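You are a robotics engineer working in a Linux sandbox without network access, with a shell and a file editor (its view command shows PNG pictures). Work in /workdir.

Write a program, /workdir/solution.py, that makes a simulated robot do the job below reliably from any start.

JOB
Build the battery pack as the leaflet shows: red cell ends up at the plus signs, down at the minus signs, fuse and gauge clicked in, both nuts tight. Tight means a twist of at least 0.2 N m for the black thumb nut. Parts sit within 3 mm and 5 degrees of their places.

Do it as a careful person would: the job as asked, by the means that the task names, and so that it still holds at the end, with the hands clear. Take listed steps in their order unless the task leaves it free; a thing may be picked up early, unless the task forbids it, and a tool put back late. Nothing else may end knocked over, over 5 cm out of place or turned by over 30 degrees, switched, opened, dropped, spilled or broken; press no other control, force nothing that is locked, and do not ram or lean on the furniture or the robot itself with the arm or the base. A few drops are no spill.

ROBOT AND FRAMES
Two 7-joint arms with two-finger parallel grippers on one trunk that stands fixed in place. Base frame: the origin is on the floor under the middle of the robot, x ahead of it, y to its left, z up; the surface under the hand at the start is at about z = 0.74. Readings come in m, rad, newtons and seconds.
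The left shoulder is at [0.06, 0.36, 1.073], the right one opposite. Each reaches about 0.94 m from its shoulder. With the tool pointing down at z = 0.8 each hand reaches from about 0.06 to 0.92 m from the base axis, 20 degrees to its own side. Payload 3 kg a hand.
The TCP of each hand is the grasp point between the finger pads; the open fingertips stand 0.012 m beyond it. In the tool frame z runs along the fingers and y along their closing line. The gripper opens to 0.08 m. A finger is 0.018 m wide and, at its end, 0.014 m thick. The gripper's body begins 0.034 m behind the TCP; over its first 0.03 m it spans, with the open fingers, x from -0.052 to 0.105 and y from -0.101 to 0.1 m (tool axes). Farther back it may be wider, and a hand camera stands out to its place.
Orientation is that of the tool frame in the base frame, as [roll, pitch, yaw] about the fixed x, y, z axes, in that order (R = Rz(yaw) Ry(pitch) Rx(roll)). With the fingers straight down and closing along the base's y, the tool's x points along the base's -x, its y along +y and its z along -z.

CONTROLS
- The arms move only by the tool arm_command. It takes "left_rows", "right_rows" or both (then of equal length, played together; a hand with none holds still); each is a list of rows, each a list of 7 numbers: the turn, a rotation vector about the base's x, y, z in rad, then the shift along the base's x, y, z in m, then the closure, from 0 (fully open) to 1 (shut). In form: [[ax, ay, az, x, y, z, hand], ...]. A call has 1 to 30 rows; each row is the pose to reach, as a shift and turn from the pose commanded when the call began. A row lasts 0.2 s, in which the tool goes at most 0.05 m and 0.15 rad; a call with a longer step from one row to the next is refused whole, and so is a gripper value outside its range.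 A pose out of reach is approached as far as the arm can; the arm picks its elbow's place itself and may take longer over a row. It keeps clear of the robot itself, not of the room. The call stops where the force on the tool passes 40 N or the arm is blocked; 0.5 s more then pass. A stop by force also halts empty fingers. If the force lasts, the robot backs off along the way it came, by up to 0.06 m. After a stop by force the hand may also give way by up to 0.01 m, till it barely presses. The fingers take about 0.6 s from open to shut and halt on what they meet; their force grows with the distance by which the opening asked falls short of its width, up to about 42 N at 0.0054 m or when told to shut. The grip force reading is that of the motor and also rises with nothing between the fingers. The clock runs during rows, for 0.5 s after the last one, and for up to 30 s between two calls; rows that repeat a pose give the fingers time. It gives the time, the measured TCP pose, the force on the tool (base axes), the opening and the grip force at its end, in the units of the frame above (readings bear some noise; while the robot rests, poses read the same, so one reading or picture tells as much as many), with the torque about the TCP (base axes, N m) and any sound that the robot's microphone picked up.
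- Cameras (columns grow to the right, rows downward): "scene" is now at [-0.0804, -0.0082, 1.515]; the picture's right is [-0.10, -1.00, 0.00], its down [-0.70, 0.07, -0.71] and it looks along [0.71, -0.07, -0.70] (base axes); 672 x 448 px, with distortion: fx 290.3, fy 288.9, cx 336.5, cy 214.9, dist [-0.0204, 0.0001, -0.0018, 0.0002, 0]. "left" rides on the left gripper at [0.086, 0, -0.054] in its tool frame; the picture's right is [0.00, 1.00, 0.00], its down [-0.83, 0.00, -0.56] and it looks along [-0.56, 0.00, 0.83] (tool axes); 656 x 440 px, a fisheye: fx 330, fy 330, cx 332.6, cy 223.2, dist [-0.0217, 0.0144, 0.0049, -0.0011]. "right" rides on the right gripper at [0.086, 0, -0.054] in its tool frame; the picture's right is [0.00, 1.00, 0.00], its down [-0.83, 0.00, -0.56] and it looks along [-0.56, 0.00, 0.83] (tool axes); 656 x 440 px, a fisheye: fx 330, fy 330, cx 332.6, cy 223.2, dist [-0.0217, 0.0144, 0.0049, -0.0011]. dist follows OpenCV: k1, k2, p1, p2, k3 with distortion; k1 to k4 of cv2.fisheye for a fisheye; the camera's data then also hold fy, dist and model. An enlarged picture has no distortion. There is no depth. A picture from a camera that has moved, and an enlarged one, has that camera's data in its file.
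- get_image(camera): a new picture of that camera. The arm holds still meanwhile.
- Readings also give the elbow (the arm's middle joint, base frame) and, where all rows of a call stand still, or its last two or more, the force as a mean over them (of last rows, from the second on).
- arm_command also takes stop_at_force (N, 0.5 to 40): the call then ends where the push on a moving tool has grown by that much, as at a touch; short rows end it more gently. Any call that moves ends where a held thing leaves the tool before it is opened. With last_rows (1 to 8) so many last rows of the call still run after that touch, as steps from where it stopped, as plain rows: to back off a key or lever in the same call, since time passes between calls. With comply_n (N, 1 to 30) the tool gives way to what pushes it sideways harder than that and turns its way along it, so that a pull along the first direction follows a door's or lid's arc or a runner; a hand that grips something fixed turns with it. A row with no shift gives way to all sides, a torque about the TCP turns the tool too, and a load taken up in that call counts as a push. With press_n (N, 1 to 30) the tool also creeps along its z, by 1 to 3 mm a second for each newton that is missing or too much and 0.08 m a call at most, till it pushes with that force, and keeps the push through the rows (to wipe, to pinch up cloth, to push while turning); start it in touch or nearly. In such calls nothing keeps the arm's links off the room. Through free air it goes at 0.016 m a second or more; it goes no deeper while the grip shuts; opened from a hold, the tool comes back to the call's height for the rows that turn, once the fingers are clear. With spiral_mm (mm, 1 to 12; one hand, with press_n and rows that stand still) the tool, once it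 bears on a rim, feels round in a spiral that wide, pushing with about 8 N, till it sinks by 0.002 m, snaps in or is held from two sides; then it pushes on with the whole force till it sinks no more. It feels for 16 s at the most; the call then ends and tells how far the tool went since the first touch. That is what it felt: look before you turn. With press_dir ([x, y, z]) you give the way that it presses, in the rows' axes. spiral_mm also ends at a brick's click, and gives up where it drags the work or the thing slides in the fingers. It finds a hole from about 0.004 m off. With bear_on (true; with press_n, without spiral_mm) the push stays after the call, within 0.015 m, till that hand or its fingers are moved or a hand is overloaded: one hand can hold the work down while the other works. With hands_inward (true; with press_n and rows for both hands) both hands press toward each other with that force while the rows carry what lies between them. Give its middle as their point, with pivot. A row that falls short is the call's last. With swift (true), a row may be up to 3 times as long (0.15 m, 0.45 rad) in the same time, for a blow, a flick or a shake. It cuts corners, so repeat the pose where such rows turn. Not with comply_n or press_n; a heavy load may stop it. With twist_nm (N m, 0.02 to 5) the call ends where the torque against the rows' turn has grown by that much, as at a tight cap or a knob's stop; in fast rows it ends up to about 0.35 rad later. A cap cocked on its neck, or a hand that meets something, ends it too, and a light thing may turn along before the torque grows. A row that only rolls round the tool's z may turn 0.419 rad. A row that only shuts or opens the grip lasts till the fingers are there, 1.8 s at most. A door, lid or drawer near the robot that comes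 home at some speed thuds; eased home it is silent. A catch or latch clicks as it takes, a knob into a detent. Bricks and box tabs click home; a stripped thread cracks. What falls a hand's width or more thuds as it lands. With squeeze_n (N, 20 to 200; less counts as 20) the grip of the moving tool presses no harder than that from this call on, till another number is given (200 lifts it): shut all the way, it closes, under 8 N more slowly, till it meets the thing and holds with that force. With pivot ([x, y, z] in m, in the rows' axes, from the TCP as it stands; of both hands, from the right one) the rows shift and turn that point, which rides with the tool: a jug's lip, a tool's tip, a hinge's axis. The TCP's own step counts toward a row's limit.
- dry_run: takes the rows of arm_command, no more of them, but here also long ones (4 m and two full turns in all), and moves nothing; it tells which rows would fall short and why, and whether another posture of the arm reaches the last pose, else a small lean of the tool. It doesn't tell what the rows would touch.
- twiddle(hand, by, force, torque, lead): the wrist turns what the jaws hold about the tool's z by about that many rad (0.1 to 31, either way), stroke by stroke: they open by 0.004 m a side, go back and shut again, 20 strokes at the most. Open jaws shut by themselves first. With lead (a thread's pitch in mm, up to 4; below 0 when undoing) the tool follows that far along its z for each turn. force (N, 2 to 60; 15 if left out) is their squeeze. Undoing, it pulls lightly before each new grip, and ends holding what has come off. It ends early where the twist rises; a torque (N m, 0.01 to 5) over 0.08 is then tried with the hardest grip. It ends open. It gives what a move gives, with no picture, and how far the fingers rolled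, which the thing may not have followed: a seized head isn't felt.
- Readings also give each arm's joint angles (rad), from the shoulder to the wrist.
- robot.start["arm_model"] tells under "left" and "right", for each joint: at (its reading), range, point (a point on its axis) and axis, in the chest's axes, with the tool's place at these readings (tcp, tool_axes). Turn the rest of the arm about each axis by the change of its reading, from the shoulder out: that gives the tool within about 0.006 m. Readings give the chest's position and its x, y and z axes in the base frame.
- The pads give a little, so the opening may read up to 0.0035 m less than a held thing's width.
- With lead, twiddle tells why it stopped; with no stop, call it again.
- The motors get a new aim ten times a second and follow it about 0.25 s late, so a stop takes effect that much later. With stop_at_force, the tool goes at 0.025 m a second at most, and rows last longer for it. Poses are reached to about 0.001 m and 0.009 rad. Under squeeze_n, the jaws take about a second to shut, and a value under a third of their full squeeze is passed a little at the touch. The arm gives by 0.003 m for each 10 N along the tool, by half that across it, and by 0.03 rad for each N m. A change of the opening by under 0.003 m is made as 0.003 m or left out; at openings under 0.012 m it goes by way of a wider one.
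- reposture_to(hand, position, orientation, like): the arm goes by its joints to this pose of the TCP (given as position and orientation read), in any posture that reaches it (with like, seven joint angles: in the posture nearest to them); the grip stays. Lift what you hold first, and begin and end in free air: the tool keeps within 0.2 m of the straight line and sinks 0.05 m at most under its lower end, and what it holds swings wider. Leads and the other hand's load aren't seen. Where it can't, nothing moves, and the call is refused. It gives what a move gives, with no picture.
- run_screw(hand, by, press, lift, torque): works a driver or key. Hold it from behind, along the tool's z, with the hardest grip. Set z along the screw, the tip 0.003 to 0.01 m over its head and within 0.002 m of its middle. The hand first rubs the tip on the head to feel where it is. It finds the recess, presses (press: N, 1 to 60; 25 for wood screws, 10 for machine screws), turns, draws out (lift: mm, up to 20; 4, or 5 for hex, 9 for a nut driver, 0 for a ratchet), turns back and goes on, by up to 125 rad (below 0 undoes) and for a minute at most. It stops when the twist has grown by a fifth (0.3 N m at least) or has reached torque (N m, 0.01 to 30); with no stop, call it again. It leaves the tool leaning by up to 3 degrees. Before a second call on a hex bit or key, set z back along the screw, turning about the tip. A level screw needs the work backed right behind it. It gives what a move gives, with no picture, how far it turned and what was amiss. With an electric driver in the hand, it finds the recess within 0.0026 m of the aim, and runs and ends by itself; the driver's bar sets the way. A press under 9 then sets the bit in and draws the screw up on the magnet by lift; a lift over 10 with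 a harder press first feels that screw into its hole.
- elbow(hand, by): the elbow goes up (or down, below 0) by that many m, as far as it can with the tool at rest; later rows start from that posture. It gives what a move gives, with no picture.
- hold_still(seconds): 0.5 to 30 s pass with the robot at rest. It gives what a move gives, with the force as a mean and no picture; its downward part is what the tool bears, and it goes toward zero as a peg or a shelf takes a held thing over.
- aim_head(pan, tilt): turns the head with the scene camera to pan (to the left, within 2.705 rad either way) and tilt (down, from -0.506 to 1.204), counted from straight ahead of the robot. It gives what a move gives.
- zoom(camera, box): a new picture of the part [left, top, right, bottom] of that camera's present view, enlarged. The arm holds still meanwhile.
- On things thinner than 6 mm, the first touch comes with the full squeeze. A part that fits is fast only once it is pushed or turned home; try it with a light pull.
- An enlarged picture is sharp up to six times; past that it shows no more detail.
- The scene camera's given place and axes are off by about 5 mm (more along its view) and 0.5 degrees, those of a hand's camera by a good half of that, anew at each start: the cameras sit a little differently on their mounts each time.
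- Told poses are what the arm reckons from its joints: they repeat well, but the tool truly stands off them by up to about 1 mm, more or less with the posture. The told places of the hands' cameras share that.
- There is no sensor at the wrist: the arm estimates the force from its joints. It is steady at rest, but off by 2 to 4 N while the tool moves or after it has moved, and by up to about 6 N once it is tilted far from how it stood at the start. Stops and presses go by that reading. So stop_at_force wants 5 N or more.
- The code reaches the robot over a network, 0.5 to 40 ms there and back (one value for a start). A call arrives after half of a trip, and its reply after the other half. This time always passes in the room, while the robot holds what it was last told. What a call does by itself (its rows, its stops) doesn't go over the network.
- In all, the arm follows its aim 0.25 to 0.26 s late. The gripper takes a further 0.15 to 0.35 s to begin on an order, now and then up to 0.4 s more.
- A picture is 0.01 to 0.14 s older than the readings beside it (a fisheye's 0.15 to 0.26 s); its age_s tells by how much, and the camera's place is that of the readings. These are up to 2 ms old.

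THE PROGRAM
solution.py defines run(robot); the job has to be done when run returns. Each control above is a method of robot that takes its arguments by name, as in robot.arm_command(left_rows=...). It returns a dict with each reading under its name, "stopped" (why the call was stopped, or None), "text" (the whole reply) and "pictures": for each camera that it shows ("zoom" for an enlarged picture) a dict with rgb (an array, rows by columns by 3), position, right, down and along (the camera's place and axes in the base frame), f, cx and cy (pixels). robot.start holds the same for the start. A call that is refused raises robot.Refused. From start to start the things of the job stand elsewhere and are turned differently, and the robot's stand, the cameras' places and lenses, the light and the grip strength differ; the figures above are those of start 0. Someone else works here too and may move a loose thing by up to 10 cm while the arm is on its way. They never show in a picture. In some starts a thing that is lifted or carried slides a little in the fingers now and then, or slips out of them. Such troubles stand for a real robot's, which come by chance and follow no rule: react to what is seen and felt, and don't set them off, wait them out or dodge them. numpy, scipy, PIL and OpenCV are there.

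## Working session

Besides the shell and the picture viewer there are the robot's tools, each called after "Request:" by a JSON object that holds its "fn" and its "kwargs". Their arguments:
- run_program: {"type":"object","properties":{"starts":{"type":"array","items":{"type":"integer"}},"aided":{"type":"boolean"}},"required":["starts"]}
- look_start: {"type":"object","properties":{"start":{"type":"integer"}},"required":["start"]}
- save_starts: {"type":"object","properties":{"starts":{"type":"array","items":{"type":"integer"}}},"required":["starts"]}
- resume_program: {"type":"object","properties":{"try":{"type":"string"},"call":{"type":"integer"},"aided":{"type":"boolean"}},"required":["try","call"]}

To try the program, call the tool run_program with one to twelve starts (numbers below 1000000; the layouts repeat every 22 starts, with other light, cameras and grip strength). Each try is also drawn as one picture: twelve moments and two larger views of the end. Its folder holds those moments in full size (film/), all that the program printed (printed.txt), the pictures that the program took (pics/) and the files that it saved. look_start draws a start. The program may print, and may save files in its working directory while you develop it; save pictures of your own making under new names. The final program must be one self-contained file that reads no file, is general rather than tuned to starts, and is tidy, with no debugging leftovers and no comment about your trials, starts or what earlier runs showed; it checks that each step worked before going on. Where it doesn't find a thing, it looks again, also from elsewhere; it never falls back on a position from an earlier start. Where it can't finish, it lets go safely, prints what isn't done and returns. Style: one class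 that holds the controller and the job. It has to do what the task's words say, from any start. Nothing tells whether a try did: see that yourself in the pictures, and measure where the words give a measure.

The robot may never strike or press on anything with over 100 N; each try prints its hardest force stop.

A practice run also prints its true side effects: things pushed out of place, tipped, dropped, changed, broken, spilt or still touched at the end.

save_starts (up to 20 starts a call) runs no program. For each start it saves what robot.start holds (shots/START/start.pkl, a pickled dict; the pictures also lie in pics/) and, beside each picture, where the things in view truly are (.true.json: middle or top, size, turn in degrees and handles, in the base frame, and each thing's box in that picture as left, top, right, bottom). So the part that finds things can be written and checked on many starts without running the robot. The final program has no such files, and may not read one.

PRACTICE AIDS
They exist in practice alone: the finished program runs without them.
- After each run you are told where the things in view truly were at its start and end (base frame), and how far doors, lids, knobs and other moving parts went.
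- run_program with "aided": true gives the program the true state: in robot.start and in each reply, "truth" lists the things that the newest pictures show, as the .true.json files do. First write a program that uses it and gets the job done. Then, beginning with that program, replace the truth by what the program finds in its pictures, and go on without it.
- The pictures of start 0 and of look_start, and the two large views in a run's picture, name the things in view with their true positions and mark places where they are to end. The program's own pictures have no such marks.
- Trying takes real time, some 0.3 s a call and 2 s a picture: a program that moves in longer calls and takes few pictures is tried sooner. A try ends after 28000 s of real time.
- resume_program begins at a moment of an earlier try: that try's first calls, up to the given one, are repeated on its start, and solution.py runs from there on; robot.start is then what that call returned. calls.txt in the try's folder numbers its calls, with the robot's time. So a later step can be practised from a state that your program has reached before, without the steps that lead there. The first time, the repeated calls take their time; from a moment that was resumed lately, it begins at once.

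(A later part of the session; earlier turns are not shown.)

```bash
cd /workdir && cat src/f_plan.py src/g_handle.py
```

```text
    # ------------------------------------------------------------ planning hops

    def handling(self, kind, grips, places, relief, rise=0.05, sweep=0):
        """What it costs to hold a part at each place, and the tool's pose there, by hand, place and grip.

        With sweep, the hand must be able to turn the part through that many degrees there."""
        tools = places[:, None, None] @ self.kinds[kind]["spins"] @ grips["frames"][:, None]
        cost = np.full((2,) + tools.shape[:3], np.inf)
        down = tools[..., 2, 2] < -0.55
        for side, hand in enumerate(self.SIDES):
            cost[side][down] = np.maximum(*(self.strain(hand, shifted(tools[down], up * Z)) for up in (0, rise)))
        some = np.isfinite(cost).any(0)
        openings = np.broadcast_to(grips["widths"][:, None] + PLAY, some.shape)
        cost[:, some] += self.crowding(relief, tools[some], openings[some])
        cost = ndimage.maximum_filter1d(cost, 1 + sweep * self.kinds[kind]["turns"] // 360, mode="wrap")
        place, grip = np.indices(tools.shape[:2])
        return cost.min(-1), tools[place, grip, cost.argmin(-1)]

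    def taking(self, part, grips, relief):
        """Like handling, where the part lies; what has failed before costs more."""
        cost, tools = self.handling(part["kind"], grips, part["place"][None], relief)
        for tool in part["failed"]:
            cost += 2 * np.exp(-np.linalg.norm(tools - tool, axis=(-2, -1)) / 0.3)
        return cost + grips["costs"], tools

    def clearings(self, kind, rests, relief, count=8):
        """Free places on the mat where a part can be set down, resting in one of these ways."""
        facts = self.kinds[kind]
        turns = self.holder @ spun(np.arange(0, 360 / facts["turns"], 30))
        level = np.uint8(abs(relief[0] - self.holder[2, 3]) < 1.5 * MM)
        spots = carry(self.holder, np.mgrid[-360:361:10, -170:121:10, 0:1].reshape(3, -1).T * MM)
        local = carry(inverse(self.holder), spots)
        spots = spots[(abs(local[:, 0]) > 0.13) | (local[:, 1] < -0.07)]
        room = self.height(cv2.distanceTransform(level, cv2.DIST_L2, 5), spots) * MM
        score = np.minimum(room, facts["radius"] + 0.04) - 0.12 * np.linalg.norm(spots[:, :2] - (0.62, 0), axis=1)
        chosen = []
        for _ in range(count):
            chosen.append(spots[score.argmax()])
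            score[np.linalg.norm(spots - chosen[-1], axis=1) < 0.06] = -1
        places = np.concatenate([
            pose(np.array(chosen)[:, None] - carry(rest, self.models[kind]["extent"])[:, 2].min() * Z,
                 (turns @ rest)[:, :3, :3]).reshape(-1, 4, 4) for rest in rests])
        on_mat = (self.height(self.floor, carry(places, facts["skin"])) > self.holder[2, 3] - 2 * MM).all(1)
        return places[on_mat & (self.gap(relief[14], places, facts["skin"]) > -1.5 * MM)]

    def nests(self, kind, relief):
        """Places in the foam blocks or the fuse's stand where a part stays upright, each with a cost."""
        if kind == "fuse":
            return [(self.spot(*FUSE_STAND) @ pose(-4 * MM * Z, turn(X * tilt * DEG)) @ pose(7 * MM * Z), abs(tilt) / 4)
                    for tilt in (0, 3, -3, 6, -6)]
        facts = self.kinds[kind]
        empty = [at for at in FOAMS if self.height(relief[14], self.spot(*at)[:3, 3]) < self.holder[2, 3] + 0.024]
        return [(self.spot(*at, z) @ turned @ rest, 0) for (z, rest), at, turned
                in product(facts.get("nests", ()), empty, spun(np.arange(0, 360 / facts["turns"], 30)))]

    def askew(self, kind, places):
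        """By how many degrees a part at each of these places is tilted from the nearest of its proper rests."""
        facts = self.kinds[kind]
        ups = (np.array(facts["rests"] + facts.get("stands", []))[:, None] @ facts["spins"])[..., 2, :3]
        return np.arccos(np.clip((places[..., 2, :3] @ ups.reshape(-1, 3).T).max(-1), -1, 1)) / DEG

    def grabs(self, part):
        """Rough grips across and along a part, whichever way round it lies."""
        kind, axes = part["kind"], pose(axes=part["place"][:3, :3])
        corners, level = carry(axes, self.models[kind]["extent"]) / MM, self.middle(kind, axes)[2] / MM
        angle = cv2.minAreaRect(np.float32(corners[:, :2]))[2]
        return self.sift(kind, [(inverse(axes) @ frame, width, cost + 0.2 * abs(depth - 5))
                                for depth in (8, 5, 3, 1) for frame, width, cost in snatches(
                                    corners, Z, level - depth, (0, 15, -15, 30, -30, 40, -40, 48, -48),
                                    angles=(angle, angle + 90))])

    def turn_over(self, part):
        """A hop that lays a fallen part on a free spot, as nearly the right way up as the hand can turn it."""
        kind, relief, grips = part["kind"], self.relief([part]), self.grabs(part)
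        first, takes = self.taking(part, grips, relief)
        spots = np.unique(self.clearings(kind, [pose()], relief)[:, :2, 3], axis=0)
        yaws, leans = np.mgrid[-180:180:30, -54:55:9].reshape(2, -1) * DEG
        attitudes = pose(axes=turn(np.outer(yaws, Z)) @ turn(np.outer(leans, Y)) @ DOWN)
        options = []
        for side, _, grip in zip(*np.nonzero(np.isfinite(first))):
            hand, hold = list(self.SIDES)[side], inverse(part["place"]) @ takes[side, 0, grip]
            places = attitudes @ inverse(hold)
            tilts = self.askew(kind, places)
            places, tilts = places[tilts < tilts.min() + 12], tilts[tilts < tilts.min() + 12]
            lowest = carry(places, self.models[kind]["extent"])[..., 2].min(1)
            for spot, drop in product(spots[::2], (0, 0.007, 0.015, 0.025)):
                stages = shifted(places, np.append(spot, self.holder[2, 3] + drop) - np.outer(lowest, Z))
                costs = self.strain(hand, stages @ hold) + self.strain(hand, shifted(stages @ hold, 0.05 * Z))
                costs += first[side, 0, grip] + np.maximum(0, tilts - 10) / 3 + 150 * drop
                options += [(cost, hand, grip, hold, stage) for cost, stage in zip(costs, stages) if cost < np.inf]
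        for cost, hand, grip, hold, stage in sorted(options, key=lambda option: option[0])[:8000]:
            if self.crowding(relief, (stage @ hold)[None], grips["widths"][[grip]] + PLAY)[0] < np.inf:
                return dict(part=part, hand=hand, width=grips["widths"][grip], rough=True, cost=cost + 4 * HOP,
                            take=part["place"] @ hold, place=stage, purpose="stage")
        return None

    def plan(self, part, goals, penalties=0.0, aside=None):
        """The best next hop of a part on its way to one of the goals; None if there is no way.

        With aside, which tells the places that may be used, the hop ends on a stage in any case."""
        kind, facts, relief = part["kind"], self.kinds[part["kind"]], self.relief([part])
        grips = facts["grips"]
        first, takes = self.taking(part, grips, relief)
        rough = "rough" in facts and first.min() > 2 * HOP
        ends, puts = self.handling(kind, grips, goals, relief, *((0.03, STROKE) if kind == "nut" else (0.07, 0)))
        ends += np.reshape(penalties, (-1, 1)) + np.where(grips["weak"], np.inf, 0)
        purposes = ["goal"] * len(goals)
        if aside or (first + ends).min() > HOP:
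            clearings = self.clearings(kind, facts.get("stands", facts["rests"]), relief, 16 if aside else 8)
            stages, prices = map(np.array, zip(*[(place, kind == "cell") for place in clearings] + self.nests(kind, relief)))
            nests = np.arange(len(stages)) >= len(clearings)
            stops, rests = self.handling(kind, grips, stages, relief)
            onward = np.full((len(stages), 1), np.inf)
            for _ in range(3):
                ending = np.concatenate([ends, stops + onward], 1).min(1, keepdims=True)
                onward = (HOP + prices + (stops + grips["costs"] + ending).min((0, 2)))[:, None]
            if aside:
                onward = np.where(aside(stages)[:, None], np.minimum(onward, 30), np.inf)
            if rough:
                best = np.argsort(self.taking(part, facts["rough"], relief)[0].min((0, 1)))[:60]
                grips, onward[nests] = {name: column[best] for name, column in facts["rough"].items()}, np.inf
                first, takes = self.taking(part, grips, relief)
                stops, rests = self.handling(kind, grips, stages, relief)
            direct = not (aside or rough)
            purposes = purposes * direct + ["nest" if nest else "stage" for nest in nests]
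            ends = np.concatenate([ends] * direct + [stops + onward], 1)
            puts = np.concatenate([puts] * direct + [rests], 1)
        total = first + ends
        if not np.isfinite(total).any():
            return None
        side, place, grip = np.unravel_index(total.argmin(), total.shape)
        take, put = takes[side, 0, grip], puts[side, place, grip]
        return dict(part=part, hand=list(self.SIDES)[side], width=grips["widths"][grip], rough=rough, cost=total.min(),
                    take=take, place=put @ inverse(take) @ part["place"], purpose=purposes[place])


    # ------------------------------------------------------------ taking and placing

    def lower(self, hand, goal, step=2.5 * MM, force=7):
        """Moves gently to a pose unless something is touched; returns how far above it the tool is then."""
        self.glide(hand, goal, step, stop_at_force=force)
        return self.tool(hand)[2, 3] - goal[2, 3]

    def press(self, hand, force, rows=3, **options):
        self.play(hand, [self.aim[hand]] * rows, press_n=force, press_dir=[0, 0, -1], **options)
        self.aim[hand] = shifted(self.aim[hand], -0.3 * MM * force * Z)

    def rise(self, hand, height):
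        self.glide(hand, shifted(self.aim[hand], height * Z), 0.015, rest=2)
        self.settle(hand)

    def apart(self, kind, one, other):
        """How far two places of a part are from each other, in m and degrees, its symmetry aside."""
        turned = one @ self.kinds[kind]["spins"]
        angle = np.linalg.norm(turn_of(turned[:, :3, :3] @ other[:3, :3].T), axis=1).min()
        if kind in ("cell", "nut"):
            angle = np.arccos(np.clip(one[:3, 2] @ other[:3, 2], -1, 1))
        return np.linalg.norm(self.middle(kind, one) - self.middle(kind, other)), angle / DEG

    def forget(self, part):
        """Strikes out a part that is not where it was thought to be, and looks for it."""
        self.parts = [other for other in self.parts if other is not part]
        self.seek(self.middle(part["kind"], part["place"]) * [1, 1, 0] + MAT_TOP * Z)

    def take(self, hop):
        """Looks at the part from just above and grips it; returns whether it is in the hand."""
        part, hand = hop["part"], hop["hand"]
        kind, opening = part["kind"], hop["width"] + PLAY
        grip = inverse(part["place"]) @ hop["take"]
        height = max(0.035, 0.014 - self.gap(self.relief()[5], hop["take"], self.finger_points(opening)))
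        self.travel(hand, shifted(hop["take"], height * Z), opening)
        view = self.snap(hand, self.middle(kind, part["place"]), self.kinds[kind]["radius"] + 0.012)
        place, match = self.examine(kind, part["place"], [view], part, coloured=False)
        if match < 0.7:
            looser = self.examine(kind, part["place"], [view], part, coloured=False, freely=True)
            place, match = looser if looser[1] > match + 0.15 else (place, match)
        if match < 0.4:
            self.forget(part)
            return False
        moved, turned = self.apart(kind, place, part["place"])
        part["place"] = place
        if moved > 5 * MM or turned > 6:
            return False
        tool = place @ grip
        self.glide(hand, shifted(tool, height * Z))
        feel = 1.5 * MM * (kind == "fuse" and abs(place[2, 2]) < 0.5)
        self.lower(hand, shifted(tool, 4 * MM * Z), 4 * MM)
        short = self.lower(hand, shifted(tool, -feel * Z), MM, 5)
        if short < 3.5 * MM + feel:
            if feel:
                self.glide(hand, shifted(self.tool(hand), 0.7 * MM * Z))
            offset = inverse(tool) @ self.tool(hand)
            self.set_jaws(hand, 0)
            least = max(2 * MM, hop["width"] * (0.4 if hop["rough"] else 1) - 4.5 * MM)
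            if least < self.opening(hand) < hop["width"] + 2 * MM:
                self.held[hand] = (part, grip @ pose(offset[:3, 3] * [1, 0, 1], turn(turn_of(offset) * Y)))
                return True
            self.set_jaws(hand, opening)
        part["failed"].append(hop["take"])
        self.rise(hand, height)
        return False

    def check_grip(self, hand, view, rough):
        """Measures how the held part sits between the fingers."""
        part, grip = self.held[hand]
        model, tool = self.models[part["kind"]], view["tool"]
        others, expected = self.around(tool[:3, 3], part), tool @ inverse(grip)
        spread = (4, 2, 4, 10, 10, 15) if rough else (3, 1, 3, 1, 5, 1)
        best = (None, 0.0)
        for pitch, slide, aside in product((0, 12, -12, 25, -25), (0, -2, 2, 5, 10), (0, 2.5, -2.5)):
            if best[1] < (0.5 if pitch else 0.7) and not (pitch and aside):
                guess = nudged(expected, spreads((aside, 0, slide, 0, pitch, 0)), tool)
                place, share = self.fit(model, guess, [view], others, spread, 3, tool)
                change = inverse(place) @ expected
                share -= 0.3 * np.linalg.norm(turn_of(change)) + 15 * np.linalg.norm(change[:3, 3]) * (not rough)
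                best = max(best, (place, share), key=lambda found: found[1])
        if best[1] < 0.3 or self.opening(hand) < 2 * MM:
            raise RuntimeError(f"the {part['kind']} is not held as it should be")
        self.held[hand] = (part, inverse(best[0]) @ tool)

    def hover(self, hand, place, aside=0.0, rough=False):
        """Takes the held part to just above all that stands round a place, and checks the grip there.

        Returns a picture of both, and the height."""
        part, grip = self.held[hand]
        facts, relief = self.kinds[part["kind"]], self.relief([part])
        height = max(0.0, -self.gap(relief[14], place, facts["skin"])) + 0.009
        over = shifted(place, height * Z - aside * self.holder[:3, 1])
        self.travel(hand, over @ grip)
        middle = (self.middle(part["kind"], over) + place[:3, 3]) / 2
        view = self.snap(hand, middle, facts["radius"] + 0.02 + height / 3)
        self.check_grip(hand, view, rough)
        return view, height

    def drift(self, hand, view, support, near):
        """The small motion that takes a support (model, place) to where the picture shows it."""
        part, grip = self.held[hand]
        others = [item for item in self.around(near, part) if item[0] is not support[0]]
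        others.append((self.models[part["kind"]], view["tool"] @ inverse(grip)))
        place, share = self.fit(*support, [view], others, (1.5, 1.5, 1, 0.2, 0.2, 0.4), 3, pose(near))
        return place @ inverse(support[1]) if share > 0.35 else pose()

    def let_go(self, hand, opening):
        if self.held[hand]:
            part, grip = self.held[hand]
            part["place"], self.held[hand] = self.tool(hand) @ inverse(grip), None
        self.set_jaws(hand, opening)

    def set_down(self, hand, place, rough):
        """Lowers the held part until it touches the mat at a place."""
        view, height = self.hover(hand, place, rough=rough)
        tool = shifted(view["tool"], -height * Z) if rough else place @ self.held[hand][1]
        self.glide(hand, shifted(tool, height * Z), 0.02, rest=1)
        self.lower(hand, shifted(tool, -4 * MM * Z), 1.5 * MM, 5)

    def rub_in(self, hand, holder):
        """Presses on the holder with shut fingertips and circles, so that it drops between its corner stops."""
        cost, tools = (values[list(self.SIDES).index(hand), 0]
                       for values in self.taking(holder, self.kinds["holder"]["touch"], self.relief()))
        if not np.isfinite(cost.min()):
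            raise RuntimeError(f"the {hand} hand can't press on the holder")
        self.rise(hand, 0.045)
        self.travel(hand, shifted(tools[cost.argmin()], 0.07 * Z))
        self.set_jaws(hand, 0)
        self.glide(hand, shifted(tools[cost.argmin()], 0.01 * Z), stop_at_force=7)
        self.lower(hand, shifted(tools[cost.argmin()], -0.01 * Z), 1.5 * MM, 5)
        radii = np.interp(np.arange(30), (0, 12, 20, 29), (1, 3, 3, 0)) * MM
        self.play(hand, shifted(self.aim[hand], radii[:, None] * spun(np.arange(30) * 45)[:, :3, 0]),
                  press_n=7, press_dir=[0, 0, -1])
        self.rise(hand, 0.01)

    def park(self, hand):
        """Sets the held part down on a free spot of the mat, as it hangs in the fingers, and lets go."""
        part, grip = self.held[hand]
        relief, hanging = self.relief([part]), inverse(self.holder) @ self.tool(hand) @ inverse(grip)
        rests = spun(np.arange(0, 360, 360 / min(12, self.kinds[part["kind"]]["turns"]))) @ pose(axes=hanging[:3, :3])
        tools = self.clearings(part["kind"], rests, relief) @ grip
        tools = np.concatenate([shifted(tools, lift * MM * Z) for lift in (3, 8, 16)])
        cost = (self.strain(hand, shifted(tools, 0.04 * Z)) + self.strain(hand, tools) + 300 * tools[:, 2, 3]
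                + self.crowding(relief, tools, np.full(len(tools), self.opening(hand) + PLAY)))
        if not np.isfinite(cost).any():
            raise RuntimeError(f"there is no room to set the {part['kind']} down")
        self.travel(hand, shifted(tools[cost.argmin()], 0.03 * Z))
        self.lower(hand, shifted(tools[cost.argmin()], -0.02 * Z), 2 * MM, 5)
        self.let_go(hand, self.opening(hand) + PLAY)

    def put(self, hand, place, support):
        """Lowers the held part to a place on or in its support (model, place), feeling for it if need be."""
        kind = self.held[hand][0]["kind"]
        for _ in range(4):
            view, height = self.hover(hand, place, 0.055 * (self.kinds[kind]["radius"] > 0.05))
            tool = self.drift(hand, view, support, place[:3, 3]) @ place @ self.held[hand][1]
            self.glide(hand, shifted(tool, height * Z), 0.02, rest=1)
            self.settle(hand)
            for _ in range(3):
                if self.lower(hand, tool, 1.2 * MM if kind == "gauge" else 2.5 * MM) < 2 * MM:
                    return
                before = self.tool(hand)
                self.press(hand, 8, spiral_mm=3)
                if self.tool(hand)[2, 3] < tool[2, 3] + 2 * MM:
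                    return
                if before[2, 3] - self.tool(hand)[2, 3] < 3 * MM:
                    break
                tool[:2, 3] = self.tool(hand)[:2, 3]
        raise RuntimeError(f"the {kind} does not go in")
```

```bash
cd /workdir && cat src/h_plug.py src/i_job.py src/z_run.py
```

```text
    # ------------------------------------------------------------ plugging in

    def distance(self, hand, tools):
        """How near a hand comes to the other one at each of these poses."""
        other = self.OTHER[hand]
        points = np.vstack([self.finger_points(0.08), self.finger_points(0.0), self.palm_skin])[::3]
        tree = cKDTree(carry(self.tool(other), points))
        return tree.query(carry(tools, points), distance_upper_bound=0.2)[0].min(1)

    def insight(self, model, place, view, others):
        """How firmly a view fixes a model's shifts (by mm) and turns (by degrees), as an information matrix."""
        line = self.outline(model, place, view, others)
        slopes = np.stack([((self.pixels(view, carry(nudged(place, change), line["point"])) - line["pixel"])
                            * line["normal"]).sum(1) for change in np.diag(spreads(np.ones(6)))], 1)
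        return slopes.T @ (slopes * line["weight"][:, None])

    def watch(self, hand, seat):
        """Brings the free hand to where its camera adds most to the view of the hand that holds a plug."""
        other, (part, grip), view = self.OTHER[hand], self.held[hand], self.snap(hand, seat[:3, 3], 0.03)
        model, place, relief = self.models[part["kind"]], view["tool"] @ inverse(grip), self.relief([part])
        others = self.around(seat[:3, 3], part, 0.25)
        known = self.insight(model, place, view, others) + np.diag([1, 1, 1, 0.1, 0.1, 0.1])
        tips = np.array([[1, 0, 0, 0, -0.12, 0], [0, 1, 0, 0.12, 0, 0], [0, 0, 0, 0, 0, 0.12]])
        options = []
        for distance in (0.2, 0.27, 0.35):
            tools, costs = self.viewpoints(other, seat[:3, 3], distance, relief, 48)
            tools, costs = tools[np.isfinite(costs)], costs[np.isfinite(costs)]
            for tool, cost, gap in zip(tools, costs, self.distance(other, tools)):
                if gap > 0.05:
                    eye = dict(view, pose=self.eye(other, tool), f=2000, centre=np.zeros(2))
                    eye["centre"] = 328 - self.pixels(eye, seat[:3, 3])
                    doubt = np.linalg.inv(known + self.insight(model, place, eye, others))
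                    slots = self.outline(self.models["socket"], seat, eye, others + [(model, place)])
                    options.append((0.15 * cost + 0.5 * np.log(np.trace(tips @ doubt @ tips.T)) - slots["seen"], tool))
        for _, tool in sorted(options, key=lambda option: option[0])[:20]:
            poses = self.route(other, tool, relief, 0.08)
            if poses and self.distance(other, np.array(poses)).min() > 0.04:
                self.closure[other] = 0.0
                self.follow(other, poses)
                return True
        return False

    def line_up(self, hand, base, socket, hands):
        """Measures the held plug and the thing it goes into with these hands' cameras.

        Returns the tool's pose at which the plug is home."""
        part, grip = self.held[hand]
        model, tool, about = self.models[part["kind"]], self.tool(hand), pose((base["place"] @ socket)[:3, 3])
        views = [self.snap(eye, about[:3, 3] + 6 * MM * Z, 0.028) for eye in hands]
        plug = tool @ inverse(grip)

        def scene(values):
            sights = []
            for view in views:
                error = nudged(pose(), values[12:] * (view["hand"] != hand), about)
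                below = (self.models[base["kind"]], error @ nudged(base["place"], values[:6], about))
                above = (model, error @ nudged(plug, values[6:12]))
                fingers = [(screen, error @ where) for screen, where in views[0]["screens"]]
                sights += [(*below, view, [above, self.item(self.the("holder"))] + fingers), (*above, view, [below] + fingers)]
            return sights

        spread = spreads((1, 1, 1, 0.5, 0.5, 0.5, 1.5, 1.5, 1.5, 3, 3, 3, 1.5, 1.5, 1.5, 0.2, 0.2, 0.2))
        sight, best = unit(plug[:3, 3] - views[0]["pose"][:3, 3]), (0.0, np.zeros(18))
        for pitch, slide in product((0, 10, -10), (0, 3, -3, 6, -6)) if len(views) > 1 else [(0, 0)]:
            if best[0] < 0.75:
                guess = nudged(shifted(plug, slide * MM * sight), pitch * DEG * np.append(0 * Y, Y), tool)
                start = np.pad(np.append((guess - plug)[:3, 3], turn_of(guess @ inverse(plug))), 6)
                values, share = self.adjust(scene, spread, np.array([3, 2, 1.4, 1, 0.6, 0.4, 0.4]) * MM, start)
                shares = [self.fit(model, place, [view], others, [0.05] * 6, 0.4)[1]
                          for _, place, view, others in scene(values)[1::2]]
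                best = max(best, (np.mean(shares) * (share > 0.4) - 10 * np.linalg.norm(values[6:9]), values),
                           key=lambda fit: fit[0])
        self.held[hand] = (part, inverse(nudged(plug, best[1][6:12])) @ tool)
        base["place"] = nudged(base["place"], best[1][:6], about)
        return base["place"] @ socket @ self.held[hand][1]

    def feed(self, hand, home, start, firmly):
        """Steps the tool straight down toward home; firmly, until the plug snaps in. Returns whether it is in.

        The board rocks if the push strays toward its front, so the arm's sideways give is made good at each step."""
        give = 0.15 * MM * (Z + home[:3, 2] * home[2, 2]) * [1, 1, 0]
        unloaded, trim = self.force(hand)[2], (self.aim[hand] - home)[:3, 3] * [1, 1, 0]
        height, load, off, free = start, 0.0, self.tool(hand)[:3, 3] - home[:3, 3], start
        while load < (24 if firmly else 4) and height > (-22 if firmly else -0.5) * MM:
            trim += 0.5 * (0.4 * MM * self.holder[:3, 1] * (firmly and load > 3) - off) * [1, 1, 0]
            if self.play(hand, [shifted(home, trim + height * Z - give * max(0, load - 2))] * 2) or self.now.get("heard"):
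                break
            load, off = self.force(hand)[2] - unloaded, self.tool(hand)[:3, 3] - home[:3, 3]
            height -= (0.8 if load < 5 else 1.3) * MM
            free = off[2] if load < 5.5 else free
            if load > 14 and free - off[2] < 0.5 * MM:
                break
        return "snap" in str(self.now.get("heard")) if firmly else self.tool(hand)[2, 3] < home[2, 3] + 1.5 * MM

    def plug(self, hand, base, socket):
        """Puts the held plug into the board or the stand, at the place socket in that thing's frame."""
        kind, firmly = self.held[hand][0]["kind"], base["kind"] == "board"
        clear = (10 if firmly else 7) * MM
        self.hover(hand, base["place"] @ socket)
        self.glide(hand, shifted(self.line_up(hand, base, socket, [hand]), (clear + 4 * MM) * Z), 0.01, rest=2)
        hands = [hand] + [self.OTHER[hand]] * self.watch(hand, base["place"] @ socket)
        for _ in range(4):
            for _ in range(2):
                home = self.line_up(hand, base, socket, hands)
                self.glide(hand, shifted(home, clear * Z), 5 * MM, rest=2)
                self.settle(hand)
            if self.feed(hand, home, clear - 0.8 * MM, firmly):
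                return
            self.glide(hand, shifted(home, clear * Z), 2 * MM, rest=2)
        raise RuntimeError(f"the {kind} does not go into the {base['kind']}")

    # ------------------------------------------------------------ screwing on

    def screw_on(self, hand, place, opening):
        """Sets the held nut on its post and turns it about that, stroke by stroke, until it is tight."""
        arc = np.linspace(0, STROKE, 17)
        view, height = self.hover(hand, place @ spun(STROKE / 2))
        place = self.drift(hand, view, self.item(self.the("holder")), place[:3, 3]) @ place
        tools = place @ spun(STROKE / 2 - arc) @ self.held[hand][1]
        self.glide(hand, shifted(tools[0], height * Z), 0.02, rest=1)
        self.settle(hand)
        if self.lower(hand, shifted(tools[0], -4 * MM * Z), MM, 5) < 1.5 * MM:
            raise RuntimeError("the nut has missed its post")
        tools = shifted(tools, (self.tool(hand)[2, 3] - tools[0, 2, 3] - 0.8 * MM) * Z)
        turned, tight = 0.0, 0
        for stroke in range(34):
            poses = shifted(tools, -np.outer(np.minimum((turned + arc) / 360, THREAD - 1), MM * Z))
            stop = self.play(hand, poses[1:], twist_nm=0.3 if stroke < 26 else 0.23)
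            reached = np.linalg.norm(poses - self.tool(hand), axis=(1, 2)).argmin()
            turned += arc[reached]
            self.let_go(hand, opening)
            tight = tight + 1 if "torque" in str(stop) and arc[reached] < 40 and turned > 360 * (THREAD - 1) else 0
            if tight == 3:
                return
            self.play(hand, poses[reached::-1])
            self.set_jaws(hand, 0)
            if self.opening(hand) < 0.02:
                break
        self.set_jaws(hand, opening)
        raise RuntimeError("the nut does not get tight")

    # ------------------------------------------------------------ the job

    def steps(self, base):
        """The leaflet's steps as (name, kind, seats), for a holder that stands at base."""
        return [(name, kind, [(self.holder if kind == "holder" else base) @ pose(np.append(at, SEATS[kind]) * MM) @ stand
                              for at in places]) for name, kind, places, stand in STEPS]

    def loose(self, kind, seat):
        """The parts that are yet to be fitted; of the cells, those that stand the wrong way up come last."""
        parts = [part for part in self.parts if part["kind"] == kind and not part["built"]]
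        return [part for part in parts if kind != "cell" or part["place"][2, 2] * seat[2, 2] > -0.5] or parts

    def vacant(self, kind, seats):
        return [seat for seat in seats if not any(
            part["built"] and part["kind"] == kind and np.linalg.norm(part["place"][:2, 3] - seat[:2, 3]) < 0.008
            for part in self.parts)]

    def goals(self, kind, seats):
        """The places over these seats at which a part may be let go, with their costs."""
        lifts = np.array(self.kinds[kind].get("lifts", [0])) * MM
        return (np.array([shifted(seat, lift * Z) for seat in seats for lift in lifts]),
                np.tile(lifts - lifts[0], len(seats)) / 0.01)

    def next_hop(self, kind, seats):
        """The best hop that brings a loose part of this kind nearer to one of the seats, or clears its way."""
        parts = self.loose(kind, seats[0])
        for planner in (lambda part: self.plan(part, *self.goals(kind, seats)),
                        lambda part: self.askew(kind, part["place"]) > 10 and self.turn_over(part),
                        self.unblock, self.turn_over):
            hops = list(filter(None, map(planner, parts)))
            if hops:
                return min(hops, key=lambda hop: hop["cost"])
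        return None

    def move_aside(self, part, aside=lambda places: np.ones(len(places), bool)):
        """The best hop of a part to a free place, among those that aside allows."""
        seats = [seat for _, kind, seats in self.steps(self.holder) if kind == part["kind"] for seat in seats]
        return self.plan(part, *self.goals(part["kind"], seats), aside)

    def access(self, part, without=(), extra=()):
        """The least cost of taking a part in any way, and the tool's pose for that."""
        facts, relief = self.kinds[part["kind"]], self.relief([part, *without], extra)
        ways = [facts[name] for name in ("grips", "rough") if name in facts]
        if self.askew(part["kind"], part["place"]) > 10:
            ways.append(self.grabs(part))
        options = [self.taking(part, grips, relief) for grips in ways]
        return min(((cost.min(), tools.reshape(-1, 4, 4)[cost.argmin()]) for cost, tools in options),
                   key=lambda option: option[0])

    def unblock(self, part):
        """A hop that takes a neighbour out of the way of the hand that is to take this part; None if none does."""
        empty = sum(other["built"] for other in self.parts) == 1
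        others = [other for other in self.parts
                  if other is not part and (not other["built"] or empty and other["kind"] == "holder")]
        others.sort(key=lambda other: np.linalg.norm((other["place"] - part["place"])[:2, 3]))
        enough = min(self.access(part)[0] - 1, 100)
        for group in [[other] for other in others[:4]] + [others[:count] for count in (2, 3, 4, 6)]:
            cost, tool = self.access(part, group)
            hand = cKDTree(carry(tool, np.vstack([self.finger_points(0.04), self.palm_skin])))

            def room(other, places):
                return hand.query(carry(places, self.kinds[other["kind"]]["skin"]))[0].min(-1)

            blocking = [other for other in group if cost < enough and room(other, other["place"]) < 0.02]
            for least, other in product((0.035, 0.02), blocking):
                hop = self.move_aside(other, lambda places: room(other, places) > least)
                if hop:
                    return hop
        return None

    def make_room(self):
        """Moves the parts that the growing pack would put out of reach, while the holder can still give way."""
        kinds, pack = [], []
        for _, kind, seats in self.steps(self.holder):
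            for _ in range(6):
                gone = [part for part in self.parts if part["kind"] in kinds]
                shut_in = [part for part in self.loose(kind, seats[0]) if kind not in ("holder", "cell")
                           and self.access(part, gone, pack)[0] > min(self.access(part)[0] + HOP, 100)]
                hop = shut_in and (self.move_aside(shut_in[0]) or self.unblock(shut_in[0]))
                if not hop:
                    break
                self.perform(hop)
            kinds.append(kind)
            pack += [(self.models[kind], seat) for seat in seats]

    def deliver(self, hop):
        """Brings the held part to the hop's place, by the means that suit it."""
        hand, place, kind, holder = hop["hand"], hop["place"], hop["part"]["kind"], self.the("holder")
        if hop["purpose"] == "stage":
            self.set_down(hand, place, hop["rough"])
        elif kind == "holder":
            self.set_down(hand, place, False)
            self.let_go(hand, hop["width"] + PLAY)
            self.rub_in(hand, holder)
        elif hop["purpose"] == "nest" and kind == "fuse":
            stand = dict(kind="stand", place=self.spot(*FUSE_STAND))
            self.plug(hand, stand, inverse(stand["place"]) @ place)
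        elif hop["purpose"] == "nest":
            self.put(hand, place, min(self.scenery, key=lambda item: np.linalg.norm((item[1] - place)[:2, 3])))
        elif kind == "nut":
            self.screw_on(hand, place, hop["width"] + PLAY)
        elif kind in SOCKETS:
            self.plug(hand, self.the("board"), inverse(holder["place"] @ pose(SEATS["board"] * MM * Z)) @ place)
        elif kind == "link":
            self.put(hand, place, (self.models["frame"], holder["place"] @ pose(SEATS["frame"] * MM * Z)))
        else:
            self.put(hand, place, self.item(holder))

    def resting(self, hop, seats):
        """Where a part should come to rest when it is let go at the end of a hop."""
        kind, place = hop["part"]["kind"], hop["place"]
        if hop["purpose"] == "goal":
            seat = min(seats, key=lambda seat: np.linalg.norm((seat - place)[:2, 3]))
            return pose(seat[:3, 3], place[:3, :3])
        return self.spot(*FUSE_STAND) if hop["purpose"] == "nest" and kind == "fuse" else place

    def locate(self, part, place, views):
        """Fits a part that has just been let go near this place; returns where it is and how well that matches."""
        kind, loosely = part["kind"], len(views) > 1
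        spread = (2, 2, 3 if loosely else 0.4, 2 + 3 * loosely, 2 + 3 * loosely, 4)
        guesses = [place] + [part["place"]] * loosely
        if kind == "nut":
            guesses = [guess @ turned for guess in guesses for turned in spun([0, 10, 20])]
        others = self.around(place[:3, 3], part)
        return max((self.fit(self.models[kind], guess, views, others, spread, finest=0.6 if kind == "nut" else 0.3)
                    for guess in guesses), key=lambda finding: finding[1])

    def review(self, hop, seats, delivered):
        """Looks at how the part has come to lie; it counts as built only if it is seen in its seat."""
        part, kind = hop["part"], hop["part"]["kind"]
        arrived = delivered or kind not in (*SOCKETS, "nut") and np.linalg.norm((part["place"] - hop["place"])[:2, 3]) < 0.01
        place = self.resting(hop, seats) if arrived else part["place"]
        middle, radius = self.middle(kind, place), self.kinds[kind]["radius"] + 0.012
        found, match = self.locate(part, place, [self.snap(hop["hand"], middle, radius)])
        if match < 0.45 or not self.sits(kind, found, place):
            views = [self.look(middle, radius, 0.2, (0.45, side, -1)) for side in (0.55, -0.55)]
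            found, match = self.locate(part, place, list(filter(None, views))) if any(views) else (found, match)
        if match < 0.4:
            self.forget(part)
        else:
            part["built"] = arrived and hop["purpose"] == "goal" and self.sits(kind, found, place)
            part["place"] = found if arrived and hop["purpose"] == "goal" else self.settled(kind, found)

    def sits(self, kind, place, seat):
        moved, turned = self.apart(kind, place, seat)
        return moved < 1.6 * MM and turned < 0.7 if kind == "holder" else moved < 2.5 * MM and turned < 4

    def perform(self, hop, seats=()):
        """Carries out a hop. After a mishap the part is set down, or looked for, and left for a new try."""
        hand, taken, delivered = hop["hand"], False, False
        try:
            taken = self.take(hop)
            if taken:
                hop["part"]["built"] = False
                self.deliver(hop)
                self.let_go(hand, hop["width"] + PLAY)
                delivered = True
        except RuntimeError as mishap:
            print(mishap)
            hop["part"]["failed"].append(hop["take"])
            if self.held[hand]:
                self.hold_on(hand)
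        if taken:
            self.retire(self.OTHER[hand])
            self.rise(hand, 0.045)
            self.review(hop, seats, delivered)

    def hold_on(self, hand):
        """Empties a hand after a mishap: what it still holds is set down on the mat."""
        try:
            self.play(hand, [self.aim[hand]] * 4)
            if self.opening(hand) > 2 * MM:
                self.park(hand)
        except RuntimeError:
            self.play(hand, [self.aim[hand]] * 4)
            if self.opening(hand) > 2 * MM:
                raise
        self.let_go(hand, self.opening(hand) + 0.03 * bool(self.held[hand]))

    def carry_out(self, step):
        """Fills the seats of one of the leaflet's steps."""
        name, kind, seats = self.steps(self.the("holder")["place"])[step]
        for _ in range(12 + 4 * len(seats)):
            if not self.vacant(kind, seats):
                return
            hop = self.next_hop(kind, self.vacant(kind, seats))
            if hop is None:
                raise RuntimeError(f"there is no way to fit the {name}")
            self.perform(hop, seats)
        if self.vacant(kind, seats):
            raise RuntimeError(f"too many tries at the {name}")

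    def build(self):
        """Does the whole job, and tells what is left undone if it can't."""
        step = 0
        try:
            self.survey()
            self.make_room()
            for step in range(len(STEPS)):
                self.carry_out(step)
            print("The pack is built.")
        except (RuntimeError, self.robot.Refused) as trouble:
            print(f"Stopped: {trouble}. Not done: {', '.join(name for name, *_ in STEPS[step:])}.")
        for hand in self.SIDES:
            try:
                if self.held[hand]:
                    self.hold_on(hand)
                self.retire(hand)
            except (RuntimeError, self.robot.Refused) as trouble:
                print(f"The {hand} hand could not be cleared: {trouble}.")


def run(robot):
    PackBuilder(robot).build()
```

```bash
cd /workdir && cat dev_tail.py full.py drop.py st.py off.py build.py ed.py lv.py vq.py
```

```text
import pickle, os, time, sys, traceback
np.set_printoptions(precision=1, suppress=True, linewidth=170)
def lean_of(t): return int(round(np.linalg.norm(swing_and_yaw(t)[0]) / DEG))
class Dev(PackBuilder):
    count = 0
    KEEP = ('holder', 'skew', 'mount', 'parts', 'held', 'aim', 'closure', 'arrivals', 'leaflet', 'mat_colour', 'count', 'lens')
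    def __init__(self, robot, state=None):
        global print
        print = lambda *a, p=print: (self.out.write('PRINT ' + ' '.join(map(str, a)) + '\n'), p(f'[{self.count}]', *a))
        self.out = open('log.txt', 'w'); self.fits = []; self.views = []; self.t0 = time.time(); self.quiet = 0
        if state:
            S = pickle.load(open(state, 'rb')); start = robot.start
            robot.start = dict(start, pictures=S['lens'])
        super().__init__(robot)
        if state:
            self.__dict__.update(S); self.lay_out()
            if 'holder' in self.missing(): self.parts.insert(0, dict(kind='holder', place=self.holder, built=True, failed=[]))
    def save(self, why=''):
        pickle.dump({k: getattr(self, k) for k in self.KEEP}, open(f'state{self.count}.pkl', 'wb')); self.say('STATE', self.count, why)
    def say(self, *a, loud=False):
        t = ' '.join(f'{x:.2f}' if isinstance(x, (float, np.floating)) else str(x) for x in a)
        self.out.write(f"[{self.count} {self.now['time']:.0f}s] {t}\n"); self.out.flush()
        if loud: print(t)
    def loc(self, p):
        q = inverse(self.holder) @ p
        return f"{q[:3, 3] * 1e3} tilt {np.degrees(np.arccos(min(1, abs(q[2, 2])))):.1f} yaw {np.degrees(np.arctan2(*q[1::-1, 0 if abs(q[2, 0]) < .8 else 2])):.1f}"
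    def call(self, control, **arguments):
        reply = super().call(control, **arguments)
        self.count += 1
        extra = {k: v for k, v in reply.items() if k not in ('text', 'pictures', 'truth', 'time', 'stopped') and not k.startswith(('left', 'right', 'chest', 'head')) and v}
        extra.pop('stop', 0); extra = {k: v for k, v in extra.items() if not k.startswith(('stop', 'the left tool', 'the right tool'))}
        if reply.get('stopped') and 'stop_at_force' not in arguments or extra: self.say('  reply:', str(reply.get('stopped')).split('): ')[-1].split(';')[0][:120], str(extra)[:300])
        self.last = reply
        if control in ('elbow', 'reposture_to'): h = arguments['hand']; self.say('  ' + control, h, self.swivel(h) / DEG, np.array(self.now[h + '_joint angles']), 'tool moved', np.linalg.norm((self.tool(h) - self.aim[h])[:3, 3]) * 1e3)
        return reply
    def view_of(self, hand, picture):
        v = super().view_of(hand, picture); v['number'] = self.count + 0; v['age'] = picture.get('age_s', 0); v['width'] = self.opening(hand)
        self.views.append({k: x for k, x in v.items() if k not in ('log', 'screens')})
        return v
    def fit(self, model, place, views, others=(), *a, **k):
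        r = super().fit(model, place, views, others, *a, **k)
        if not self.quiet:
            name = lambda m: next((n for n, x in self.models.items() if x is m), None)
            self.fits.append(dict(view=[v['number'] for v in views], kind=name(model), start=place, place=r[0], share=r[1], others=[(name(m), p) for m, p in others if name(m)]))
            d = r[0] @ inverse(place)
            if not self.mute: self.say('    fit', name(model), 'v', *[v['number'] for v in views], r[1], 'moved', (r[0][:3, 3] - place[:3, 3]) * 1e3, turn_of(d) / DEG)
        return r
    def hush(name):
        def f(self, *a, **k):
            self.quiet += 1
            try: return getattr(PackBuilder, name)(self, *a, **k)
            finally: self.quiet -= 1
        return f
    scan, calibrate, find_leaflet, find_holder = map(hush, ('scan', 'calibrate', 'find_leaflet', 'find_holder'))
    def study(self, kind, place, *a):
        r = super().study(kind, place, *a); self.say('  study', kind, self.loc(r[0]), r[1]); return r
    def forget(self, part):
        self.say('FORGET', part['kind'], self.loc(part['place']), loud=True); super().forget(part)
        self.say('  now', self.parts[-1]['kind'], self.loc(self.parts[-1]['place']), 'missing', self.missing(), loud=True)
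    def lower(self, hand, goal, *a, **k):
        r = super().lower(hand, goal, *a, **k)
        self.say('  lower', 'STOP' if self.last['stopped'] else '', 'short', r * 1e3, 'xy', (self.tool(hand) - goal)[:2, 3] * 1e3, 'F', np.array(self.now[hand + '_ft_force'])); return r
    def press(self, hand, force, *a, **k):
        t = self.tool(hand); r = super().press(hand, force, *a, **k)
        self.say('  press', force, k, 'moved', (self.tool(hand) - t)[:3, 3] * 1e3, 'F', np.array(self.now[hand + '_ft_force'])); return r
    def set_jaws(self, hand, o):
        super().set_jaws(hand, o); self.screwing or self.say('  jaws', o * 1e3, '->', self.opening(hand) * 1e3)
    def perform(self, hop, *a):
        self.save()
        self.say('HOP', hop['part']['kind'], hop['hand'], hop['purpose'], 'rough' * int(hop['rough']), 'cost', hop['cost'], 'lean', lean_of(hop['take']), lean_of(hop['place'] @ inverse(hop['part']['place']) @ hop['take']), 'from', self.loc(hop['part']['place']), 'real', int(time.time() - self.t0))
        r = super().perform(hop, *a)
        self.say('  ended', self.loc(hop['part']['place']), 'built' * bool(hop['part']['built'])); return r
    def adjust(self, scene, spread, *a, **k):
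        r = super().adjust(scene, spread, *a, **k)
        if len(spread) == 18: self.lined = scene(r[0]), r[0], r[1]
        return r
    def line_up(self, hand, base, k, hands):
        r = super().line_up(hand, base, k, hands); sights, values, share = self.lined
        name = lambda m: next((n for n, x in self.models.items() if x is m), None)
        for m, p, v, o in sights:
            self.fits.append(dict(view=[v['number']], kind=name(m), start=p, place=p, share=share, others=[(name(m), p) for m, p in o if name(m)]))
        q = inverse(base['place'] @ k) @ self.tool(hand) @ inverse(self.held[hand][1]) @ pose(-6.9 * MM * Z)
        self.say('  line_up', share, 'tip', q[:3, 3] * 1e3, turn_of(q) / DEG, 'values', values / spreads(np.ones(18))); return r
    feeding = film = None
    def feed(self, hand, home, *a):
        self.feeding = home; self.trace = []
        try: r = super().feed(hand, home, *a)
        finally: self.feeding = None; self.say('  fed', ' '.join(self.trace))
        self.say('  feed ->', r); return r
    def play(self, hand, poses, **k):
        r = super().play(hand, poses, **k)
        if self.screwing is not None and 'twist_nm' in k:
            f = self.force(hand); self.screwing.append(f"{self.now[hand + '_ft_torque'][2]:.2f}({np.hypot(*f[:2]):.0f},{f[2]:.0f})" + (f"!{np.linalg.norm(turn_of(inverse(poses[0]) @ self.tool(hand))) / DEG:.0f}" if r else ''))
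        if self.feeding is not None:
            H = self.holder[:3, :3].T; o = H @ (self.tool(hand) - self.feeding)[:3, 3] * 1e3; f = H @ self.force(hand)
            self.trace.append(f'{o[2]:.1f}:{f[2]:.0f}({o[0]:.1f},{o[1]:.1f}|{f[0]:.0f},{f[1]:.0f})')
            if self.film and f[2] > self.film:
                keep = self.now; self.film = f[2] + 4; [self.snap(h, self.feeding[:3, 3] - 0.012 * Z, 0.028) for h in self.SIDES]; self.now = keep; self.trace.append(f'<{self.count}>')
        return r
    def check_grip(self, hand, *a):
        g = self.held[hand][1]; n = len(self.fits); self.mute = 1
        try: super().check_grip(hand, *a)
        finally:
            self.mute = 0; d = inverse(self.held[hand][1]) @ inverse(inverse(g))
            self.say('  grip', self.held[hand][0]['kind'], 'v', a[0]['number'], 'best', max(f['share'] for f in self.fits[n:]), 'n', len(self.fits) - n, 'moved', (inverse(self.held[hand][1]) - inverse(g))[:3, 3] * 1e3, turn_of(d) / DEG)
    mute = 0
    def locate(self, part, place, views):
        self.mute = 1; r = super().locate(part, place, views); self.mute = 0
        self.say('  locate v', *[v['number'] for v in views], r[1], self.loc(r[0]), 'off', self.apart(part['kind'], r[0], place)[0] * 1e3); return r
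    def screw_on(self, *a):
        self.screwing = []
        try: super().screw_on(*a)
        finally: self.say('  strokes', ' '.join(self.screwing)); self.screwing = None
    screwing = None
    def park(self, hand):
        self.say('PARK', loud=True); super().park(hand)
    def dump(self):
        keep = {k: v for k, v in self.__dict__.items() if k in ('holder', 'skew', 'mount', 'parts', 'views', 'fits', 'held')}
        pickle.dump(keep, open('dump.pkl', 'wb'))
def run(robot):
    b = Dev(robot)
    try:
        b.build()
    except Exception:
        print(traceback.format_exc()[-1200:])
    b.save('end'); b.dump(); print('real', int(time.time() - b.t0), 'sim', int(b.now['time']), 'calls', b.count)
class Drop(Dev):
    drops = 0; parking = False; RATES = dict(cell=0.2, holder=0); MOST = 10
    def follow(self, hand, poses):
        if self.held[hand] and not self.parking and self.drops < self.MOST and len(poses) > 4 and self.fresh:
            self.fresh = False; kind = self.held[hand][0]['kind']
            if self.rng.random() < self.RATES.get(kind, 0.35):
                self.drops += 1
                k = int(self.rng.integers(1, min(5, len(poses) - 3)) if self.rng.random() < 0.5 else self.rng.integers(1, len(poses) - 3))
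                rows = self.rows(hand, poses[:k + 3]) if k < 27 else None
                if rows:
                    for r in rows[max(0, k - 1):]: r[6] = float(max(0, 1 - (self.opening(hand) + 0.012) / 0.08))
                    self.call('arm_command', **{hand + '_rows': rows}); self.aim[hand] = self.tool(hand)
                    self.say('DROP', kind, k, 'of', len(poses), 'at', self.loc(poses[k] @ inverse(self.held[hand][1])))
                    self.play(hand, [self.aim[hand]] * 2); self.play(hand, [self.aim[hand]] * 2)
                    raise RuntimeError(f'dropped {kind}')
        super().follow(hand, poses)
    def take(self, hop):
        self.fresh = True; return super().take(hop)
    def carry_out(self, step):
        try: super().carry_out(step)
        except RuntimeError as e:
            self.save('fail'); print('FAIL', e)
            if STEPS[step][1] in ('frame', 'board', 'holder') or any(self.held.values()): raise
def run(robot):
    b = Drop(robot); b.rng = np.random.default_rng(int(robot.start['pictures']['left']['rgb'].sum()))
    say = b.say; b.say = lambda *a, loud=False: say(*a)
    try:
        b.build()
    except Exception:
        print(traceback.format_exc()[-1200:])
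    b.save('end'); b.dump(); print('real', int(time.time() - b.t0), 'sim', int(b.now['time']), 'calls', b.count)
exec(open('off.py').read())
def load(run,n=None):
    import glob,re
    ns=sorted(int(re.findall(r'state(\d+)',f)[0]) for f in glob.glob(f'runs/{run}/state*.pkl'))
    n=ns[-1] if n is None else ns[0] if n==0 else n
    S=pickle.load(open(f'runs/{run}/state{n}.pkl','rb'));b.__dict__.update(S);b.lay_out();return n
def lean(t): return int(round(np.linalg.norm(swing_and_yaw(t)[0])/DEG))
def loc(p):
    q=inverse(b.holder)@p;return f"{(q[:3,3]*1e3).round(1)} tilt {np.degrees(np.arccos(min(1,abs(q[2,2])))):.1f} yaw {np.degrees(np.arctan2(*q[1::-1,0 if abs(q[2,0])<.8 else 2])):.1f}"
def show():
    for p in b.parts:
        if not p['built']: print(p['kind'],loc(p['place']))
def why(part,name='grips',without=()):
    g=b.kinds[part['kind']][name];rel=b.relief([part,*without]);T=(part['place']@b.kinds[part['kind']]['spins'][:,None]@g['frames']).reshape(-1,4,4);W=np.tile(g['widths'],b.kinds[part['kind']]['turns'])+PLAY
    k=T[:,2,2]<-.55;T,W=T[k],W[k]
    for h in b.SIDES:
        s=np.maximum(b.strain(h,T),b.strain(h,shifted(T,.05*Z)));ok=np.isfinite(s)
        f=b.gap(rel[1],T[ok],b.finger_points(W[ok]))*1e3;p=b.gap(rel[5],T[ok],b.palm_skin)*1e3
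        o=np.argsort(-np.minimum(f,p))[:8]
        print(h,name,'reach',ok.sum(),'of',len(T),[f"L{lean(T[ok][i])} s{s[ok][i]:.1f} f{f[i]:.1f} p{p[i]:.1f}" for i in o])
import pickle,json,glob,time,sys
from PIL import Image
from lg import sheet
exec(''.join(open(f).read() for f in sorted(glob.glob('/workdir/src/[a-y]_*.py'))))
np.set_printoptions(precision=2,suppress=True,linewidth=170)
class R0: start=pickle.load(open('/workdir/shots/0/start.pkl','rb'))
b=PackBuilder(R0)
def loadrun(d):
    d=glob.glob('/workdir/runs/*'+d)[0] if not d.startswith('/') else d
    D=pickle.load(open(d+'/dump.pkl','rb'));D['dir']=d
    D['pics']=[(f[:-4]+'png',json.load(open(f))) for f in sorted(glob.glob(d+'/pics/*_zoom.json'))]
    return D
def getview(D,v):
    if isinstance(v,int): v=min(D['views'],key=lambda w:abs(w['number']-v))
    f=min(D['pics'],key=lambda p:np.linalg.norm(p[1]['position']-v['told'][:3,3])*1e3+abs(p[1]['f']-v['f'])+abs(p[1]['cx']-v['centre'][0])+abs(p[1]['cy']-v['centre'][1])+100*abs(p[1].get('age_s',0)-v.get('age',0)))[0]
    rgb=np.array(Image.open(f).convert('RGB'))
    fingers=[(b.finger,v['tool']@side@pose(Y*v['width']/2)) for side in spun([0,180])]
    return dict(v,rgb=rgb,log=np.log(rgb.astype(np.float32)+12),screens=fingers+[(b.palm,v['tool'])])
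def overlay(view,items,s=1,crop=True,text=''):
    im=cv2.resize((255*(view['rgb']/255.)**.75).astype(np.uint8),None,fx=s,fy=s,interpolation=cv2.INTER_CUBIC);U=[]
    for m,p,*o in items:
        l=b.outline(b.models[m] if isinstance(m,str) else m,p,view,*o)
        if len(l['point'])==0: continue
        b.seek_edges(view,l,2.5);U.append(l['pixel'])
        for u,f in zip(l['pixel'],l['found']):
            cv2.circle(im,tuple(np.round(((u+.5)*s-.5)*16).astype(int)),14,(0,255,0) if abs(f).min()<1.2 else (255,0,255),-1,cv2.LINE_AA,4)
    if crop and U:
        U=np.vstack(U)*s;c=(U.min(0)+U.max(0))/2;h=(U.max(0)-U.min(0)).max()/2+25
        im=cv2.getRectSubPix(im,(int(2*h),int(2*h)),tuple(map(float,c)))
    if text: cv2.putText(im,text,(4,int(im.shape[0]*.06)),0,im.shape[0]/600,(255,255,0),1+im.shape[0]//500)
    return im
def show(p): return f"{p[:3,3]*1e3} {turn_of(p)/DEG}"

def recal(D):
    """redo the calibration offline; returns the survey views"""
    b.holder=D['holder'];b.skew={h:pose() for h in b.SIDES};b.leaflet=(b.models['foam'],pose());out=[]
    for hand in('right','left'):
        it=iter([v for v in D['views'][1:] if v['hand']==hand and 'tag' not in v][:4])
        def lf(*a):
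            v=getview(D,next(it));v['pose']=v['told'];return v
        b.look_from=lf;b.calibrate(hand);out.append(f"{hand} {show(b.holder)} skew {show(b.skew[hand])}")
    V=[getview(D,v) for v in D['views'] if 'tag' in v]
    for v in V: v['pose']=v['told']@b.skew[v['hand']]
    return V,out
import sys,glob
s=''.join(open(f).read() for f in sorted(glob.glob('/workdir/src/[a-y]_*.py')))
if len(sys.argv)>1: s+=open('/workdir/dev_tail.py').read()+open('/workdir/'+sys.argv[1]).read()+''.join('\n'+a for a in sys.argv[2:])+'\n'
else: s+=open('/workdir/src/z_run.py').read()
open('/workdir/solution.py','w').write(s)
def sub(f,a,b,n=1):
    f=f if '/' in f or '.' in f else __import__('glob').glob(f'/workdir/src/{f}_*.py')[0]
    s=open(f).read(); assert a in s,(f,a); open(f,'w').write(s.replace(a,b,n))
def cut(f,a,z,b):
    """replace from a up to (not including) z"""
    f=f if '/' in f or '.' in f else __import__('glob').glob(f'/workdir/src/{f}_*.py')[0]
    s=open(f).read(); i=s.index(a); j=s.index(z,i+1) if z else len(s); open(f,'w').write(s[:i]+b+s[j:])
import sys,re,glob
run=sys.argv[1];a=int(sys.argv[2]) if len(sys.argv)>2 else 0;z=int(sys.argv[3]) if len(sys.argv)>3 else 10**9
pat=sys.argv[4] if len(sys.argv)>4 else 'HOP|DROP|FORGET|  now|study|PRINT|ended|PARK'
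n=0;ns=0
for l in open(glob.glob(f'runs/*{run}/log.txt')[-1]):
    m=re.match(r'\[(\d+) ',l)
    if m: n=int(m.group(1))
    if a<=n<=z and re.search(pat,l) and not re.match(r'PRINT\s+(FORGET|now|PARK)',l):
        ns=ns+1 if 'study' in l else 0
        if ns>4: continue
        l=re.sub(r' \d+s\]',']',l);l=re.sub(r'real \d+','',l);l=re.sub(r'\s+',' ',l).replace('[ ','[').replace(' ]',']').replace('tilt ','t').replace('yaw ','y').replace('missing []','')
        print(l[:int(sys.argv[5]) if len(sys.argv)>5 else 150])
exec(open('off.py').read())
ims=[];C={}
for a in sys.argv[3:]:
    r,ns=a.split(':');D=loadrun('041_start'+r if r.isdigit() else r)
    for n in ns.split(','):
        v=getview(D,int(n));ims.append(overlay(v,[],1,text=f"{r}:{v['number']}"))
sheet(ims,'v/a.png',int(sys.argv[1]),int(sys.argv[2]))
```

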